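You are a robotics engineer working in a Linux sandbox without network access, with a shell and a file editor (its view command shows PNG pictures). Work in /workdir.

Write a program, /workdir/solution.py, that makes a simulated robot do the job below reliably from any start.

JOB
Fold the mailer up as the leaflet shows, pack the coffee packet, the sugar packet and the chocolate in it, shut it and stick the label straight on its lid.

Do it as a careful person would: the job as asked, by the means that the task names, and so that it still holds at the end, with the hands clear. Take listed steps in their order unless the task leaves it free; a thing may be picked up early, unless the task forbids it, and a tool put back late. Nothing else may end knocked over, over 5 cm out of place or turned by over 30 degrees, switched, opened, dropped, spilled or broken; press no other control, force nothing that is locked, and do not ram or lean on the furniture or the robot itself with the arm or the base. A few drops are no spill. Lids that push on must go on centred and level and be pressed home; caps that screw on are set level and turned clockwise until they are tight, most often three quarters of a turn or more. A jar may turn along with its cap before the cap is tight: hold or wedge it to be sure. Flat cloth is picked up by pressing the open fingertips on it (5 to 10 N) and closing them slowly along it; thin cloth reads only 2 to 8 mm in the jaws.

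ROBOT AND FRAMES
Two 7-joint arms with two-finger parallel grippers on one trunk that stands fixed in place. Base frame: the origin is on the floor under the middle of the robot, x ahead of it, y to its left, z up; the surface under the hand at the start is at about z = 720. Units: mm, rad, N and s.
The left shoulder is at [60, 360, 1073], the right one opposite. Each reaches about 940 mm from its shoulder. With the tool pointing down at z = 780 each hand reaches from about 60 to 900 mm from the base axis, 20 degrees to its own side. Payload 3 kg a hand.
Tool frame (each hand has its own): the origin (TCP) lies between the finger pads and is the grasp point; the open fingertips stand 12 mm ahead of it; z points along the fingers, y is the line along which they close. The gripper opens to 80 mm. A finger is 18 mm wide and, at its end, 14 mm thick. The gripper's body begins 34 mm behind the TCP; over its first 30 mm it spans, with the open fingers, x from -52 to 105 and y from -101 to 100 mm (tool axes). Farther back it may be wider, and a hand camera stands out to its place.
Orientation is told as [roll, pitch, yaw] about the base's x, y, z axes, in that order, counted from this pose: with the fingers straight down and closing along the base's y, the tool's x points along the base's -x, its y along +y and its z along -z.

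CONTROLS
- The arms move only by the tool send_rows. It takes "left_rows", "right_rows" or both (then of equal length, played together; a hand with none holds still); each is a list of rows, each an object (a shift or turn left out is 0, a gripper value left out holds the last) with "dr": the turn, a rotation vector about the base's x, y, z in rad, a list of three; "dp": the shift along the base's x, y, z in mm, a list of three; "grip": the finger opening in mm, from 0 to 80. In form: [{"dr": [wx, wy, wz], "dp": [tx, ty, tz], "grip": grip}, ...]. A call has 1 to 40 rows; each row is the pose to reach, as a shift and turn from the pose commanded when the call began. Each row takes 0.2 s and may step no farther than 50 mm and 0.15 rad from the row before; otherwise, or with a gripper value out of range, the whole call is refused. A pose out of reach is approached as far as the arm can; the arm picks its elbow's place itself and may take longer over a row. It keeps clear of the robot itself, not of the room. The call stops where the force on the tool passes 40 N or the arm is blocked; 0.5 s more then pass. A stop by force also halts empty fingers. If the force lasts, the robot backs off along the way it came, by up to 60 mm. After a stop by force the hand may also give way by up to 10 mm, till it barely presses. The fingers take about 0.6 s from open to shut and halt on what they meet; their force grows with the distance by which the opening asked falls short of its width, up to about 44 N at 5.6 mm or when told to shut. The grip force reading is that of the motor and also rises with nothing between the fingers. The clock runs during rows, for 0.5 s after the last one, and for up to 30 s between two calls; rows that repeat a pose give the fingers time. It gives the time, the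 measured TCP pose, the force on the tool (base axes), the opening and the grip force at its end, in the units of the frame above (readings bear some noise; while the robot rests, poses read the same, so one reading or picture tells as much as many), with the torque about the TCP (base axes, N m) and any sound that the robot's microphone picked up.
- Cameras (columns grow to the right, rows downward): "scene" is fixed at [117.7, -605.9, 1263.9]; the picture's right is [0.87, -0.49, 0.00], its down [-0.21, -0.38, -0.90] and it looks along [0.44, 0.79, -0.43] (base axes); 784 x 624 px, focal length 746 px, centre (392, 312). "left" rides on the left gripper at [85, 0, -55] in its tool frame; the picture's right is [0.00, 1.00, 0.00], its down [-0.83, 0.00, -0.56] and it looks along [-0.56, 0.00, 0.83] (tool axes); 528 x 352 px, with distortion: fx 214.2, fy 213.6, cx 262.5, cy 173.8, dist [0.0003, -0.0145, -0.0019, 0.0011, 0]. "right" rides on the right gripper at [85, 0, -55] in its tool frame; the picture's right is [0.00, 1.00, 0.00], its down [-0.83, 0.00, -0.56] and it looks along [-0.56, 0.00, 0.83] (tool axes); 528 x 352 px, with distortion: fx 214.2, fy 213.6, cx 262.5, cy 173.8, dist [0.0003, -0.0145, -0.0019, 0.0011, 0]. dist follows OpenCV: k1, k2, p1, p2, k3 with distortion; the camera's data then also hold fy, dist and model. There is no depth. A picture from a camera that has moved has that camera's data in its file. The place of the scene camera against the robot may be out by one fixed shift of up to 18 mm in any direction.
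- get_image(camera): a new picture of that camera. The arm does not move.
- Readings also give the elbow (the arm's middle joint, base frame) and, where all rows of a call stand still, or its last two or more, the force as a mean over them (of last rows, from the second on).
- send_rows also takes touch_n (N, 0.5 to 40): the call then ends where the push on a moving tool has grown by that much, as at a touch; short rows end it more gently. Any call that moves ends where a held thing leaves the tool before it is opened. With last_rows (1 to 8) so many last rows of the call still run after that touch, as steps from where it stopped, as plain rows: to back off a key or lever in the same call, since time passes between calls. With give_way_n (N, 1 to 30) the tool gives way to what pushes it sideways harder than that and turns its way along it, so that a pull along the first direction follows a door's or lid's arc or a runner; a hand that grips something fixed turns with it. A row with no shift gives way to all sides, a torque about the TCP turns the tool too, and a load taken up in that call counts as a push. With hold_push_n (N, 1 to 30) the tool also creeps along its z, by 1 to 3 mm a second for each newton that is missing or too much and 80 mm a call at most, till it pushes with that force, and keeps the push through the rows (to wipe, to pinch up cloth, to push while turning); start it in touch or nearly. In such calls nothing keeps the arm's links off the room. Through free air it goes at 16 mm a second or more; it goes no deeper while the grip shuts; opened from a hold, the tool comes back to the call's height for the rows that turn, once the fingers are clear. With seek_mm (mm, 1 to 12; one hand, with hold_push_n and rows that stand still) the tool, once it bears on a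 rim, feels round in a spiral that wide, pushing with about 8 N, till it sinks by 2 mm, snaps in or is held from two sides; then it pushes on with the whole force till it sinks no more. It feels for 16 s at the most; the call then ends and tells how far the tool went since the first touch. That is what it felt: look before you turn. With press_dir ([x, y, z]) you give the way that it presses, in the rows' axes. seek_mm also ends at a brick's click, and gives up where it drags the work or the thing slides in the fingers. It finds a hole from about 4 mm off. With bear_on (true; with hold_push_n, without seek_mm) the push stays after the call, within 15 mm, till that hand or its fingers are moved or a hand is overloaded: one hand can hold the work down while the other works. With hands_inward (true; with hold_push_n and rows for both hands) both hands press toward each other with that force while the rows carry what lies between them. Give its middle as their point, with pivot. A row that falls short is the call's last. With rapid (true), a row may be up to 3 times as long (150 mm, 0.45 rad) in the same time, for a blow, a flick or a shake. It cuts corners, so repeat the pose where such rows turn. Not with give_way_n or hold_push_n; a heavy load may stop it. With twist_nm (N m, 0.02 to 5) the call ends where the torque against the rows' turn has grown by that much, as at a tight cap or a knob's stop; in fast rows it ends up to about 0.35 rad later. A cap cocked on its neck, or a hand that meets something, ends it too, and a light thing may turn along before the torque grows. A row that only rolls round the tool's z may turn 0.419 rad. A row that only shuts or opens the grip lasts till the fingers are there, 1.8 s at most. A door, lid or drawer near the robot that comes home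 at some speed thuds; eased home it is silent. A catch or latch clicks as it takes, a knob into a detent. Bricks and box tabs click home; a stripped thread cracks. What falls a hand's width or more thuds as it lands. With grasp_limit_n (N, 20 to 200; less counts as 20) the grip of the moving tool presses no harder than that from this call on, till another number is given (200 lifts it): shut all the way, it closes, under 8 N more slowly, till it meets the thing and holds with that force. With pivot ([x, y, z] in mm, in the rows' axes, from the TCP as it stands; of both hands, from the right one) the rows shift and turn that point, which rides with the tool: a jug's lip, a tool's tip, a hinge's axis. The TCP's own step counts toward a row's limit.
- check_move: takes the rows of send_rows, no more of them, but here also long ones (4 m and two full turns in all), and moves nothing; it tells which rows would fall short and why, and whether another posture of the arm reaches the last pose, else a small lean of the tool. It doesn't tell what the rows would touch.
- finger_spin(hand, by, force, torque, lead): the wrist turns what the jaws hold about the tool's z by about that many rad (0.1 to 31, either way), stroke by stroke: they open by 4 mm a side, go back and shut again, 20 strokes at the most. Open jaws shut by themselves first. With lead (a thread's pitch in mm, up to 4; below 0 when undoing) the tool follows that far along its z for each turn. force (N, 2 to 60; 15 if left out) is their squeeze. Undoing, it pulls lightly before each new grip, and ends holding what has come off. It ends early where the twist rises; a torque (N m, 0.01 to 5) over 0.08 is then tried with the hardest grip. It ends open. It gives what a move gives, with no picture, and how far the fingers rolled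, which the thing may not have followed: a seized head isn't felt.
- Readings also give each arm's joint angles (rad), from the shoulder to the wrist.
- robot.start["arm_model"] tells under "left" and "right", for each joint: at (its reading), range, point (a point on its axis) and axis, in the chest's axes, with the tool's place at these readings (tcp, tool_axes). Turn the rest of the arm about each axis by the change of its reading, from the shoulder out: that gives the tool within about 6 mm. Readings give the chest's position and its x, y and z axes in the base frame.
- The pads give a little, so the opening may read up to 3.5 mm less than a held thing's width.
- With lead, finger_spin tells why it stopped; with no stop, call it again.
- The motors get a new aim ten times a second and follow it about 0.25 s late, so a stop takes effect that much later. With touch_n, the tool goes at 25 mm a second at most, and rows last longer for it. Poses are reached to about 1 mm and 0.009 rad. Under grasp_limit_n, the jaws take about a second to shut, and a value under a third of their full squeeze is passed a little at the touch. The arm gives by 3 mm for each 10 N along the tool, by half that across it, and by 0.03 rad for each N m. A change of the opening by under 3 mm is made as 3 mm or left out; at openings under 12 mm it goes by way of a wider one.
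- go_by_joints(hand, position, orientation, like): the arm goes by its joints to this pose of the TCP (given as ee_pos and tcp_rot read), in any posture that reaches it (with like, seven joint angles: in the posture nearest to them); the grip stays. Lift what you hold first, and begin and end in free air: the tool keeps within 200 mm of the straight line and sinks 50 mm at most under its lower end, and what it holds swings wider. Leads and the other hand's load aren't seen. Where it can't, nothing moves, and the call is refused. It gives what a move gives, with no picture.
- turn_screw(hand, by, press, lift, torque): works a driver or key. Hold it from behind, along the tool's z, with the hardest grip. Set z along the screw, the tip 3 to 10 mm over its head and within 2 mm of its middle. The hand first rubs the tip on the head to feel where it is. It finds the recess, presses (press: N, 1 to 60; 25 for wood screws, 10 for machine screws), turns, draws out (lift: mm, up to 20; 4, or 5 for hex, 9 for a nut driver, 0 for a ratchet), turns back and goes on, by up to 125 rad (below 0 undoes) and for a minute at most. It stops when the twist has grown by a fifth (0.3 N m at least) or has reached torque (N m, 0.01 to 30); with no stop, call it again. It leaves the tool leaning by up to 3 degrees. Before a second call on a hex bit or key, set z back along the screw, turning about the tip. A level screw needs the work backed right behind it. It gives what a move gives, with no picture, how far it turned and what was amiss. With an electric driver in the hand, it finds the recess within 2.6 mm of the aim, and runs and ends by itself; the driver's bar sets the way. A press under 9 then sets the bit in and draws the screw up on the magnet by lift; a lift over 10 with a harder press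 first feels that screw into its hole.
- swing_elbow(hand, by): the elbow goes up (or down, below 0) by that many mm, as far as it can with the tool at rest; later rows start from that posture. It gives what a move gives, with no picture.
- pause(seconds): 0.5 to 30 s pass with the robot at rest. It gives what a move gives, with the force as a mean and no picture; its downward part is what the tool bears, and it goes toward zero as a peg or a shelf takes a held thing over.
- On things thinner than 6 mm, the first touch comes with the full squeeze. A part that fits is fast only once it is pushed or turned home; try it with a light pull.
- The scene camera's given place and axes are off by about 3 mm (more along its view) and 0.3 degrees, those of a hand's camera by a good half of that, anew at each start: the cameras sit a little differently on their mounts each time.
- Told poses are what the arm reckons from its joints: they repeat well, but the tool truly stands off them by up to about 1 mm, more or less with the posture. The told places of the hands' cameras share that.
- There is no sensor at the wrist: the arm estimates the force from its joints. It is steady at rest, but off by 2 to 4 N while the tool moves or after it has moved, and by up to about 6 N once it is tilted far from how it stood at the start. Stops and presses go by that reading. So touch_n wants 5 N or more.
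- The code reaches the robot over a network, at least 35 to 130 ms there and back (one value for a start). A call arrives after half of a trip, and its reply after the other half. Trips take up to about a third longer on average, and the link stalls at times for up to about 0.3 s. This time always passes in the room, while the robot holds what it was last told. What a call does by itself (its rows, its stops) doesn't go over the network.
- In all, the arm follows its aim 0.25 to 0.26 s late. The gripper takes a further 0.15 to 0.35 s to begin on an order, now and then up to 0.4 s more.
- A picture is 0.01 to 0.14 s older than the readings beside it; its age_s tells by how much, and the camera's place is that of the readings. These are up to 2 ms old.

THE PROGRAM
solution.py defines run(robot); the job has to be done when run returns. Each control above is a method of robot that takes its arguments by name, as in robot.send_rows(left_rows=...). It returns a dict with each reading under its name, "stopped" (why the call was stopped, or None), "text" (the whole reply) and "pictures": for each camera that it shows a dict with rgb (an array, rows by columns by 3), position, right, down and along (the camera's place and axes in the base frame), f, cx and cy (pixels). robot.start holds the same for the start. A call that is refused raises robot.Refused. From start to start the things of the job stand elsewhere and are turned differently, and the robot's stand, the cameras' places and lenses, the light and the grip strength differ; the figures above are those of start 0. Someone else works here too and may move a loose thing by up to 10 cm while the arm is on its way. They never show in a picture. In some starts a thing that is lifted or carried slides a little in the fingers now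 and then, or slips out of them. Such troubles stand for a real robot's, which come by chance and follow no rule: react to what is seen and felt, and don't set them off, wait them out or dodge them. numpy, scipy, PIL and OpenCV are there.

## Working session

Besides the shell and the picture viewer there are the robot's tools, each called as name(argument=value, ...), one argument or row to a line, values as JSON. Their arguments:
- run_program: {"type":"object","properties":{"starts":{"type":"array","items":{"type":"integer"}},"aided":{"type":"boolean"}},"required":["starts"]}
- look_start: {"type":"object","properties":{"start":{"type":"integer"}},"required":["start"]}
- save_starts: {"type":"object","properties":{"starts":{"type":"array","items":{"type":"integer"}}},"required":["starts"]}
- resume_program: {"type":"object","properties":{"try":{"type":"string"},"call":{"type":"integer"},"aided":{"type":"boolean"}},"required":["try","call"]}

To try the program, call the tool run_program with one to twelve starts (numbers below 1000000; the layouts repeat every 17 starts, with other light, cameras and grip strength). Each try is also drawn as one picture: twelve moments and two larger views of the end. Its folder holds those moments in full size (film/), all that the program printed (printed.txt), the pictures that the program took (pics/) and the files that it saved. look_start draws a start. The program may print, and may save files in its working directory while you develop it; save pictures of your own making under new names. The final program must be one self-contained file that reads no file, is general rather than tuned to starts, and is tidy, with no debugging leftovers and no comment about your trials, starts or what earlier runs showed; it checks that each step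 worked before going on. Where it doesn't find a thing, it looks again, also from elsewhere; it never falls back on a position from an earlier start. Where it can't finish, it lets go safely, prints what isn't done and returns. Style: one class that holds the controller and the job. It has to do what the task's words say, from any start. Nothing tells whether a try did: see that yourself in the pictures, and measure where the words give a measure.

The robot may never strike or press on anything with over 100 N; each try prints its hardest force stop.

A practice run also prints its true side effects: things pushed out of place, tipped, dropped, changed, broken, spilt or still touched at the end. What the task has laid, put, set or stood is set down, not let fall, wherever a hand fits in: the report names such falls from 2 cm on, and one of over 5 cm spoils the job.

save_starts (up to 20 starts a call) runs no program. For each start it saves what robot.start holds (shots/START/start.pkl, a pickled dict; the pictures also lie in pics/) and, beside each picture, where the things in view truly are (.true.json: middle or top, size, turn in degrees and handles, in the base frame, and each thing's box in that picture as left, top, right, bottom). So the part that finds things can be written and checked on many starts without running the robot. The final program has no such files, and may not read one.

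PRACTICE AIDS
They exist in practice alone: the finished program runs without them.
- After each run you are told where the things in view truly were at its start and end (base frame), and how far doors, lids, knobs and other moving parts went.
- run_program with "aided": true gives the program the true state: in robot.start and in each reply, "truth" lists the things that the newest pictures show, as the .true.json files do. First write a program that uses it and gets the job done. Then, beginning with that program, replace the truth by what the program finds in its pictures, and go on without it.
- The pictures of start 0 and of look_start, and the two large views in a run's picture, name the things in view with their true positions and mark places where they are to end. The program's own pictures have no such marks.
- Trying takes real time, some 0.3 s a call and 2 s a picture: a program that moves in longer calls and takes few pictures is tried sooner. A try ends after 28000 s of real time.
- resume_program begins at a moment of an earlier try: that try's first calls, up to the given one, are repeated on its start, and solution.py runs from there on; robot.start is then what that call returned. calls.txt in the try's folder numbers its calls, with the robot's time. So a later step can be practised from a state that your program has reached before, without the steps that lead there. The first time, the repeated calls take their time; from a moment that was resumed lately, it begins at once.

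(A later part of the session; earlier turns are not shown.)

run_program(
  starts=[0],
  aided=true,
)

```text
start 0: the program ran to its end; ended at 71 s after 48 calls; force stops 1, the hardest at 40 N; side effects: parcel left back ear is still touched; parcel right side is still touched; picture: runs/080_start0/film.png
truly, at the start (base frame, mm): mailer middle [459.0, 109.0, 721.0], turned -54.0 degrees; coffee packet middle [476.0, 484.0, 738.0], turned -85.0 degrees; mailer inside top [462.0, 111.0, 723.0], turned -54.0 degrees; sugar packet middle [564.0, 487.0, 737.0], turned -90.0 degrees; chocolate middle [652.0, 490.0, 736.0], turned -86.0 degrees; label middle [600.0, -202.0, 795.0], turned -71.0 degrees; mailer front wall middle [373.0, 48.0, 721.0], turned to 0.0 degrees (shut 90.0, open 0.0); mailer left back ear middle [464.0, 281.0, 721.0], turned to 0.0 degrees (shut 90.0, open 0.0); mailer left lid wing middle [557.0, 333.0, 721.0], turned to 0.0 degrees (shut 90.0, open 0.0); mailer right front ear middle [454.0, -62.0, 721.0], turned to -0.0 degrees (shut 90.0, open 0.0); order board middle [571.0, 487.0, 735.0], turned -88.0 degrees; mailer left inner wall middle [328.0, 291.0, 721.0], turned to 0.0 degrees (shut 90.0, open 0.0); mailer right outer wall middle [543.0, -9.0, 721.0], turned to 0.0 degrees (shut 90.0, open 0.0); mailer left wall top middle [351.0, 259.0, 721.0], turned to 0.0 degrees (shut 90.0, open 0.0); mailer left outer wall middle [374.0, 227.0, 721.0], turned to 0.0 degrees (shut 90.0, open 0.0); mailer left front ear middle [294.0, 159.0, 721.0], turned to -0.0 degrees (shut 90.0, open 0.0)
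truly, at the end (base frame, mm): mailer middle [345.0, 67.0, 721.0], turned -76.0 degrees; mailer inside top [348.0, 68.0, 723.0], turned -76.0 degrees; sugar packet middle [564.0, 487.0, 737.0], turned -90.0 degrees; chocolate middle [652.0, 490.0, 736.0], turned -86.0 degrees; label middle [600.0, -202.0, 795.0], turned -71.0 degrees; mailer right outer wall middle [379.0, -74.0, 721.0], turned to -0.0 degrees (shut 90.0, open 0.0); mailer right wall top middle [389.0, -112.0, 722.0], turned to 0.2 degrees (shut 90.0, open 0.0); mailer left back ear middle [413.0, 224.0, 721.0], turned to -0.0 degrees (shut 90.0, open 0.0); mailer left outer wall middle [310.0, 208.0, 722.0], turned to 0.0 degrees (shut 90.0, open 0.0); mailer right inner wall middle [398.0, -150.0, 722.0], turned to -0.0 degrees (shut 90.0, open 0.0); mailer left wall top middle [300.0, 247.0, 722.0], turned to 0.2 degrees (shut 90.0, open 0.0); mailer right back ear middle [478.0, -40.0, 722.0], turned to 0.0 degrees (shut 90.0, open 0.0); mailer left inner wall middle [291.0, 285.0, 722.0], turned to -0.0 degrees (shut 90.0, open 0.0); mailer right front ear middle [276.0, -90.0, 722.0], turned to 0.0 degrees (shut 90.0, open 0.0); mailer left lid wing middle [519.0, 239.0, 722.0], turned to 0.0 degrees (shut 90.0, open 0.0); mailer back wall middle [447.0, 92.0, 722.0], turned to 0.0 degrees (shut 90.0, open 0.0)
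truly, parts that move: mailer front wall turns from 90 (shut) to 0 (open) degrees: 0 at the start, 0 to 0 on the way, 0 at the end; mailer left back ear turns from 90 (shut) to 0 (open) degrees: 0 at the start, 0 to 0 on the way, -0 at the end; mailer left lid wing turns from 90 (shut) to 0 (open) degrees: 0 at the start, 0 to 0 on the way, 0 at the end; mailer right front ear turns from 90 (shut) to 0 (open) degrees: -0 at the start, -0 to -0 on the way, 0 at the end; mailer left inner wall turns from 90 (shut) to 0 (open) degrees: 0 at the start, 0 to 0 on the way, -0 at the end; mailer right outer wall turns from 90 (shut) to 0 (open) degrees: 0 at the start, 0 to 0 on the way, -0 at the end; mailer left wall top turns from 90 (shut) to 0 (open) degrees: 0 at the start, 0 to 0.2 on the way, 0.2 at the end; mailer left outer wall turns from 90 (shut) to 0 (open) degrees: 0 at the start, 0 to 0 on the way, 0 at the end
#0 c0
 find_blank t8 c10 [458.8 109.  -54.3] 
 edge [  0.9 200.5   2.7 290.5]
 survey t13 c15 [458.6 109.  -54.2] 
#1 c15
 drag_to_edge t35 c27 [386.1  82.3 -66.7] 
 drag_to_edge t54 c38 [341.4  64.  -75.4] 
FAIL stopped in row 10 (left hand): the force on the tool passed its limit at 40 N (the readings are from after the stop); the commanded pose is now the measured one [('raise_back_wall', 593), ('drag_to_edge', 547)]
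 .fail t71 c48 [344.7  67.2 -76.3]
```

```bash
cd /workdir/fin; ls -la; wc -l *.py; cat a_geo.py
```

```text
total 76
drwxr-xr-x 2 agent agent  4096 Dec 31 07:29 .
drwxr-xr-x 9 agent agent  4096 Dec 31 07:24 ..
-rw-r--r-- 1 agent agent 12518 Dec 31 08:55 a_geo.py
-rw-r--r-- 1 agent agent  4351 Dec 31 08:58 c_ctl.py
-rw-r--r-- 1 agent agent 26110 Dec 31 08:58 d_job.py
-rw-r--r-- 1 agent agent  1652 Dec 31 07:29 fake.py
-rwxr-xr-x 1 agent agent   923 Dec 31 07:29 mk.py
-rw-r--r-- 1 agent agent  7812 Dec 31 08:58 z_dev.py
  296 a_geo.py
   78 c_ctl.py
  497 d_job.py
   26 fake.py
   16 mk.py
  109 z_dev.py
 1022 total
"""Fold a roll-end mailer, pack three packets in it, shut it and label its lid.

Units are mm, N and degrees. The mailer frame lies on the table under the middle of the
mailer's base, with X to its right and Y toward its lid. A tool pose is (position, axes,
opening). Poses at the mailer are written for its right side; the left hand mirrors them.
"""
import cv2
import numpy as np
from scipy.spatial.transform import Rotation

TABLE = 720.0
HANDS = ('left', 'right')
OTHER = {'left': 'right', 'right': 'left'}
SIDE = {'left': -1, 'right': 1}
X, Y, Z = np.eye(3)
DOWN = np.diag([-1.0, 1.0, -1.0])
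ROOM = 20  # wanted between the work and other things
TIP = 12.2  # from the TCP to the fingertips
HAND_PARTS = (((-32, 32), (-102, 102), (-100, -34)),  # body
              ((-55, -32), (-20, 20), (-82, -46)),  # plug
              ((75, 116), (-17, 17), (-82, -48)),  # camera
              ((-44, 44), (-44, 44), (-160, -100)),  # flange
              ((-54, 54), (-54, 54), (-265, -160)))  # wrist


# ---------------------------------------------------------------- geometry

def unit(vector):
    return np.asarray(vector, float) / np.linalg.norm(vector)


def sin(degrees):
    return np.sin(np.radians(degrees))


def cos(degrees):
    return np.cos(np.radians(degrees))


def turn(rotation_vector):
    return Rotation.from_rotvec(np.radians(rotation_vector)).as_matrix()


def wrapped(degrees, period=360):
    return (degrees + period / 2) % period - period / 2


def blend(table, key):
    """Interpolate the other columns of a table at a value of its first."""
    keys, *columns = np.array(table, float).T
    return [np.interp(key, keys, column) for column in columns]


def on_table(place):
    """Axes and origin of the frame that lies at (x, y, yaw) on the table."""
    return turn(place[2] * Z), np.array([place[0], place[1], TABLE])


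def placed(points, frame):
    return np.asarray(points, float) @ frame[0].T + frame[1]


def along_outline(polygon, spacing):
    """Points spread along a counter-clockwise polygon, and the outward normals at them."""
    points, normals = [], []
    for a, b in zip(polygon, np.roll(polygon, -1, 0)):
        count = max(1, round(np.linalg.norm(b - a) / spacing))
        points += [(*a + (b - a) * (k + 0.5) / count, 0) for k in range(count)]
        normals += [np.cross(unit([*b - a, 0]), Z)] * count
    return np.array(points), np.array(normals)


def box_points(spans, spacing=25):
    axes = [np.linspace(low, high, int((high - low) / spacing) + 2) for low, high in spans]
    return np.stack(np.meshgrid(*axes), -1).reshape(-1, 3)


def hand_boxes(opening):
    finger = (opening / 2, opening / 2 + 14)
    return HAND_PARTS + tuple(((-9, 9), span, (-34, TIP)) for span in (finger, (-finger[1], -finger[0])))


def hand_points(pose, spacing=25):
    points = np.vstack([box_points(box, spacing) for box in hand_boxes(pose[2])])
    return points @ pose[1].T + pose[0]


# ---------------------------------------------------------------- the mailer

def blank_panels():
    """name -> (parent, point on the crease, direction away from the crease, flat outline)."""
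    middle = [('base', None, (0, 69), (0, -1), [(108.3, -69), (108.3, 69)]),
              ('front', 'base', (0, -69), (0, -1), [(6, -133), (10, -141.5), (105, -141.5), (105, -69)]),
              ('back', 'base', (0, 69), (0, 1), [(105, 69), (105, 142)]),
              ('lid', 'back', (0, 142), (0, 1), [(96.7, 142), (96.7, 276.6)]),
              ('tuck', 'lid', (0, 276.6), (0, 1), [(91.5, 276.6), (91.5, 328), (78, 342)])]
    sides = [('front ear', 'front', [(105, -139), (145, -137), (169, -124), (169, -72), (105, -72)]),
             ('back ear', 'back', [(105, 72), (169, 72), (169, 124), (145, 137), (105, 139)]),
             ('wing', 'lid', [(96.7, 145), (120, 152), (140, 171), (159, 200), (159, 246), (96.7, 269)]),
             ('outer wall', 'base', [(108.3, -69), (181.2, -69), (181.2, 69), (108.3, 69)]),
             ('wall top', 'outer wall', [(181.2, -65.5), (188.1, -65.5), (188.1, 65.5), (181.2, 65.5)]),
             ('inner wall', 'wall top', [(188.1, -65.5), (259, -63), (259, 63), (188.1, 65.5)])]
    panels = {name: (parent, (*crease, 0), (*away, 0), np.array(half + [(-x, y) for x, y in half[::-1]]))
              for name, parent, crease, away, half in middle}
    for hand, side in SIDE.items():
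        for name, parent, outline in sides:
            panels[f'{hand} {name}'] = (parent if parent in panels else f'{hand} {parent}',
                                        (side * outline[0][0], 0, 0), (side, 0, 0),
                                        np.array(outline)[::side] * (side, 1))
    return panels


PANELS = blank_panels()


def panel_frames(shape):
    """name -> frame that takes a panel from the flat blank into the mailer frame.

    A shape gives the angles of the creases; that of the base is its tilt about the back crease,
    and 'lift' is how far that crease is off the table."""
    frames = {None: (np.eye(3), (1.5 + shape.get('lift', 0)) * Z)}
    for name, (parent, crease, away, _) in PANELS.items():
        fold = turn(np.cross(away, Z) * shape.get(name, 0))
        frames[name] = frames[parent][0] @ fold, placed(crease - fold @ crease, frames[parent])
    del frames[None]
    return frames


def spot(shape, panel, point):
    return placed(point, panel_frames(shape)[panel])


def outline_points(shape, spacing=20):
    return np.vstack([placed(along_outline(PANELS[name][3], spacing)[0], frame)
                      for name, frame in panel_frames(shape).items()])


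# ---------------------------------------------------------------- tool poses

def pointing(fingers, camera):
    """Tool axes with the fingers along one direction and the camera toward another."""
    z = unit(fingers)
    x = unit(camera - z * np.dot(camera, z))
    return np.c_[x, np.cross(z, x), z]


def leaning(right=0, back=0, camera=0):
    """Tool axes with the wrist leaning toward X and Y, and the camera at an angle from X."""
    return turn((-back, right, 0)) @ turn(camera * Z) @ pointing(-Z, X)


def upright(x, y, z, camera=0, opening=80):
    return np.array([x, y, z], float), leaning(camera=camera), opening


def shifted(pose, *offset):
    return pose[0] + offset, pose[1], pose[2]


def backed(pose, distance):
    return shifted(pose, *-distance * pose[1][:, 2])


def opened(pose, opening):
    return pose[0], pose[1], opening


def mirrored(pose, hand):
    side = SIDE[hand]
    return pose[0] * (side, 1, 1), pose[1] * [[side], [1], [1]] * (1, side, 1), pose[2]


def sweep(pose_at, start, end, step=9):
    return [pose_at(value) for value in np.linspace(start, end, int(abs(end - start) / step) + 2)]


def touching(shape, panel, point, axes, opening=0):
    """The pose whose leading fingertip corner lies on the outer face of a panel."""
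    frame = panel_frames(shape)[panel]
    reach = opening / 2 + 14
    corners = np.array([(x, y, TIP) for x in (-9, 9) for y in (-reach, reach)]) @ axes.T
    lead = corners @ frame[0][:, 2]
    weights = np.exp((lead - lead.max()) / 2)
    return placed((*point, -1.5), frame) - weights @ corners / weights.sum(), axes, opening


def under_wing(back):
    """Shut fingers behind the wing, lifting lid and back wall to an angle."""
    pitch, x, y, wing, lid = blend([(20, 20, 126, 236, 18, 9), (35, 10, 123, 236, 14, 12),
                                    (50, -2, 121, 236, 12, 10), (65, -22, 112, 236, 8, 7),
                                    (80, -32, 107, 225, 8, 5), (140, -35, 107, 195, 8, 8)], back)
    frames = panel_frames({'back': back, 'lid': lid, 'right wing': wing})
    axes = frames['lid'][0] @ pointing((-cos(pitch), 0, -sin(pitch)), Z)
    return placed((x, y, -1.5), frames['right wing']) - axes @ (9, 0, 12), axes, 0


def behind_back_wall(back):
    return touching({'back': back}, 'back', (20, 124), leaning(0, 18, 90), 60)


def before_lid(angle):
    """Shut fingers on the lid's inner face, pushing it over backward."""
    return upright(20, 69 + 250 * cos(angle) - 10.5 * sin(angle), 13.5 + 250 * sin(angle) + 2 * cos(angle), 90, 0)


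def on_front_wall(tilt=0, wall=90, lift=0, opening=0):
    """Jaws on the top of the front wall."""
    frame = panel_frames({'base': tilt, 'front': wall, 'lift': lift})['front']
    return placed((75, -123, 0), frame), turn((90 - wall - tilt) * X) @ leaning(10), opening


def on_side_wall(opening=0):
    return np.array([104.7, -42, 60]), leaning(0, -18, -90), opening


def on_wing(back, wing, opening=5):
    frame = panel_frames({'back': back, 'right wing': wing})['right wing']
    return placed((140, 230, 0), frame), frame[0] @ pointing((-sin(28), -cos(28), 0), X), opening


def behind_back_ear(ear, back):
    *lean, height, wall = blend([(-22, 35, -8, -10, 49, back), (30, 27, -9, -40, 48, 88), (90, 20, -14, -85, 50, 82),
                                 (125, 20.7, -16.7, -104, 48.7, 70), (142, 21, -18, -113, 48, 70)], ear)
    return touching({'back': wall, 'right back ear': ear}, 'right back ear', (157, 69 + height), leaning(*lean))


def behind_front_ear(ear):
    *lean, height = blend([(-14, 5, 0, -85, 43), (70, 3, 0, -95, 46), (145, 10, 0, -100, 48)], ear)
    return touching({'front': 90, 'right front ear': ear}, 'right front ear', (155, -69 - height), leaning(*lean))


def behind_wing(wing):
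    *lean, height = blend([(-66, 14, 14, 20, 88), (-20, 18, 12, 0, 85), (40, 20, -6, -40, 85),
                           (90, 12, -16, -85, 85), (155, 0, -24, -90, 85)], wing)
    return touching({'back': 89, 'right wing': wing}, 'right wing', (148.7, 142 + height), leaning(*lean))


def from_side(x, z, pitch, opening, across, y=-25):
    """Fingers pointing inward and down, with the tip's point `across` outward of their middle on (x, z)."""
    axes = pointing((-cos(pitch), 0, -sin(pitch)), -Y)
    return np.array([x, y, z]) - TIP * axes[:, 2] - across * np.array([sin(pitch), 0, -cos(pitch)]), axes, opening


def under_flap(angle):
    """Shut fingers under the side flap, lifting it to an angle."""
    radius, depth, pitch = blend([(20, 134, 15, 58), (40, 130, 6, 50), (50, 128, 1.5, 50), (90, 122, 1.5, 50)], angle)
    return from_side(108.3 + radius * cos(angle) + depth * sin(angle),
                     1.5 + radius * sin(angle) - depth * cos(angle), pitch, 0, -14, -30)


def over_side_wall(angle):
    """One finger rolls the inner wall over the top while the other opens to stay outside."""
    opening = np.interp(angle, (10, 55), (0, 54))
    return from_side(105 - 42 * sin(angle) + 4 * cos(angle), 76 + 42 * cos(angle) + 3 * sin(angle),
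                     50, opening, -opening / 2)


def astride_side_wall(x, z, pitch, gap, opening=None):
    """Jaws `gap` apart astride the rolled wall, the outer fingertip on (x, z)."""
    return opened(from_side(x, z, pitch, gap, gap / 2), gap if opening is None else opening)


def behind_tuck(back):
    """Shut fingers behind the top of the upright lid."""
    return upright(*spot({'back': back}, 'tuck', (50, 342, 0)) + (0, 9, -4), -90, 0)


def on_tuck(tuck, lid, opening=0):
    frame = panel_frames({'back': 90, 'lid': lid, 'tuck': tuck})['tuck']
    return placed((56, 320.6, 0), frame) + Z, frame[0] @ pointing(-Y, X), opening


def astride_tuck(lid, tuck, radius, slant, slack=0):
    """Jaws astride the tuck's crease: one fingertip on the tuck, the other on the lid."""
    contact = radius * np.array([0, cos(tuck), sin(tuck)]) + 1.5 * np.array([0, sin(tuck), -cos(tuck)])
    fingers, across = -np.array([0, cos(slant), sin(slant)]), np.array([0, sin(slant), -cos(slant)])
    opening = (contact[2] + 1.5) / cos(slant) + slack
    frame = panel_frames({'back': 90, 'lid': lid})['lid']
    position = contact + across * opening / 2 - TIP * fingers + 276.6 * Y
    return placed(position, frame), frame[0] @ pointing(fingers, X), opening


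def on_lid(lid, lean=0, opening=80):
    """The rear finger presses on the lid."""
    axes = leaning(0, -lean)
    point = spot({'back': 90, 'lid': lid}, 'lid', (0, 246, -1.5))
    return point - axes @ (0, -opening / 2, TIP), axes, opening


VIEW = np.array([215.0, -10, 290]), leaning(18), 80
OVER_BOARD = np.array([500.0, 370, 1020]), DOWN, 80
OVER_FEEDER = np.array([480.0, -320, 1020]), DOWN, 80
LABEL_AXES = pointing((0, cos(38), -sin(38)), X)
PACKETS = {'coffee packet': {'size': (110, 52, 20), 'x': 56, 'lean': -15},
           'sugar packet': {'size': (90, 48, 18), 'x': -58, 'lean': 15},
           'chocolate': {'size': (100, 45, 17), 'x': -2, 'lean': 0}}
```

```bash
cd /workdir/fin; cat c_ctl.py; cat mk.py; cat fake.py
```

```text
# ---------------------------------------------------------------- arm motion

def lean_and_yaw(axes, hand):
    """Split tool axes into a lean from upright and a yaw within the reach of that wrist."""
    pivot = np.cross(-Z, axes[:, 2])
    size = np.linalg.norm(pivot)
    lean = pivot / max(size, 1e-9) * np.degrees(np.arctan2(size, -axes[2, 2]))
    level = turn(-lean) @ axes @ DOWN
    middle = 85 if hand == 'right' else -55
    return np.array([*lean, middle + wrapped(np.degrees(np.arctan2(level[1, 0], level[0, 0])) - middle)])


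def rows_between(hand, start, end, step):
    """Poses from one base-frame pose to the next, each within a row's reach of the last."""
    first, last = lean_and_yaw(start[1], hand), lean_and_yaw(end[1], hand)
    count = max(1, int(np.ceil(np.linalg.norm(end[0] - start[0]) / step)))
    while True:
        shares = np.linspace(0, 1, count + 1)[:, None]
        angles = np.radians(first + (last - first) * shares)
        turns = Rotation.from_rotvec(angles[:, :3]) * Rotation.from_rotvec(angles[:, 3:] * Z)
        if (turns[1:] * turns[:-1].inv()).magnitude().max() <= 0.147:
            positions = start[0] + (end[0] - start[0]) * shares
            return [(p, axes, end[2]) for p, axes in zip(positions, turns.as_matrix() @ DOWN)][1:]
        count += 1


def arm_chain(model, joints):
    """Tool position and axes, and each joint's point and axis, from the chest."""
    axes, origin, points, directions = np.eye(3), np.zeros(3), [], []
    for point, axis, angle in zip(model['point'], model['axis'], joints - np.array(model['at'])):
        points.append(axes @ point + origin)
        directions.append(axes @ unit(axis))
        step = Rotation.from_rotvec(directions[-1] * angle).as_matrix()
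        axes, origin = step @ axes, step @ (origin - points[-1]) + points[-1]
    return axes @ model['tcp'] + origin, axes @ np.transpose(model['tool_axes']), np.array(points), np.array(directions)


def posture(model, hand, position, axes, now, elbow_out=110):
    """Joint angles for a tool pose (from the chest) with the elbow up and a little outward."""
    low, high = np.transpose(model['range'])
    found = []
    for wrist in (-2.5, -0.8, 1.0):
        joints = np.array([0.2, 0.1, 0.2, 2.4, 0, 0.8, wrist])
        for _ in range(60):
            tcp, tool, points, directions = arm_chain(model, joints)
            outward = -SIDE[hand] * unit(np.cross(Z, position - 200 * axes[:, 2] - points[0]))
            error = np.r_[(position - tcp) / 300, Rotation.from_matrix(axes @ tool.T).as_rotvec(),
                          (elbow_out - (points[3] - points[0]) @ outward) / 300]
            jacobian = np.r_[np.cross(directions, tcp - points).T / 300, directions.T,
                             [np.cross(directions, points[3] - points) @ outward / 300 * (np.arange(7) < 3)]]
            step = jacobian.T @ np.linalg.solve(jacobian @ jacobian.T + 1e-3 * np.eye(7), error)
            joints = np.clip(joints + step * min(1, 0.3 / (np.abs(step).max() + 1e-9)), low + 0.05, high - 0.05)
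        strain = 0.3 * abs(joints[4]) + max(0, -joints[5]) + 0.05 * abs(joints[6] + 0.8)
        found.append((20 * np.linalg.norm(error) + strain, joints.tolist()))
    joints = np.array(min(found)[1])
    twin = np.r_[wrapped(joints[0] + np.pi, 2 * np.pi), -joints[1], wrapped(joints[2] + np.pi, 2 * np.pi), joints[3:]]
    usable = np.all((low < twin) & (twin < high))
    return twin if usable and np.abs(twin - now).sum() < np.abs(joints - now).sum() else joints


def clearance(points, place, obstacles):
    """Least distance from points of the mailer frame at a place to blocks that stand on the table."""
    points = placed(points, on_table(place))
    gaps = []
    for where, size in obstacles:
        axes, origin = on_table(where)
        beyond = np.abs((points - origin) @ axes) - np.multiply(size, (0.5, 0.5, 1))
        gaps.append(np.min(np.linalg.norm(np.maximum(beyond, 0), axis=1) + np.minimum(beyond.max(1), 0)))
    return min(gaps)


def low_points(shape, **poses):
    """What a mailer of this shape and the hands in these poses take up near the table."""
    points = np.vstack([outline_points(shape)] + [hand_points(mirrored(pose, hand), 35)
                                                  for hand in poses for pose in poses[hand]])
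    return points[points[:, 2] < 110]
#!/usr/bin/env python3
"""mk.py [last=N] [from=RUN:STEP] [x=extra.py]  builds the development solution.py"""
import sys,glob,pickle,base64,ast
o=dict(a.split('=') for a in sys.argv[1:])
src=''.join(open(f).read() for f in sorted(glob.glob('/workdir/fin/[a-y]_*.py')))
if 'final' in o:
    src+='\n\ndef run(robot):\n    MailerJob(robot).run()\n'
else:
    src+=open('/workdir/fin/z_dev.py').read(); saved='None'
    if 'from' in o:
        r,k=o['from'].split(':'); d=glob.glob('/workdir/runs/%03d_*'%int(r))[0]
        m=pickle.load(open(glob.glob(d+'/**/marks.pkl',recursive=True)[0],'rb'))[int(k)]
        saved='pickle.loads(base64.b64decode(%r))'%base64.b64encode(pickle.dumps(m)); print('resume',d.split('/')[-1],'call',m['calls'])
    if 'x' in o: src+=open(o['x']).read()
    src+='\ndef run(robot):\n    Dev(robot, %s).go(%s)\n'%(saved,o.get('last',99))
ast.parse(src); open('/workdir/solution.py','w').write(src)
# offline dry run with a fake robot: catches plain errors and prints clearance warnings
import sys,pickle,time; sys.path.insert(0,'/workdir/dev'); import cam
exec(open('/workdir/solution.py').read())
class Fake:
    class Refused(Exception): pass
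    def __init__(s,n):
        s.start=cam.start(n); s.st=dict(s.start); s.T=cam.truth(n); s.rows=0
    def send_rows(s,left_rows=None,right_rows=None,**kw):
        st=dict(s.st); st['stopped']=None; st['text']=''
        for h,rows in (('left',left_rows),('right',right_rows)):
            if rows:
                assert len(rows)<=40; p=np.zeros(3); r=Rotation.identity()
                for row in rows:
                    assert np.linalg.norm(row['dp']-p)<=50; q=Rotation.from_rotvec(row['dr']); assert (q*r.inv()).magnitude()<=0.15; p=np.array(row['dp']); r=q
                    if 'grip' in row: assert 0<=row['grip']<=80,row; st[h+'_gripper_width']=row['grip']
                st[h+'_ee_pos']=st[h+'_ee_pos']+p; st[h+'_tcp_rot']=(r*Rotation.from_euler('xyz',st[h+'_tcp_rot'])).as_euler('xyz'); n=len(rows)
        st['time']+=0.2*n+0.6; s.st=st; return st
    def go_by_joints(s,**kw): return s.st
class Dry(Dev):
    def look(s,hands,guess={}): s.shape.update({k:v[0] for k,v in guess.items()}); print(' look t%.0f'%s.state['time'],s.place)
    def find_thing(s,name,cam): t=s.robot.r.T[name]; return np.array(t['centre']),t['yaw']
    def find_blank(s): s.edge=340; s.place=np.array([431.5,-36,-90])
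    def drag_to_edge(s): pass
    def bear(s,h,f): s.loaded.add(h)
    def peek(s,*a): pass
import os; os.chdir('/tmp'); t=time.time(); Dry(Fake(int(sys.argv[1]))).go(); print(time.time()-t)
```

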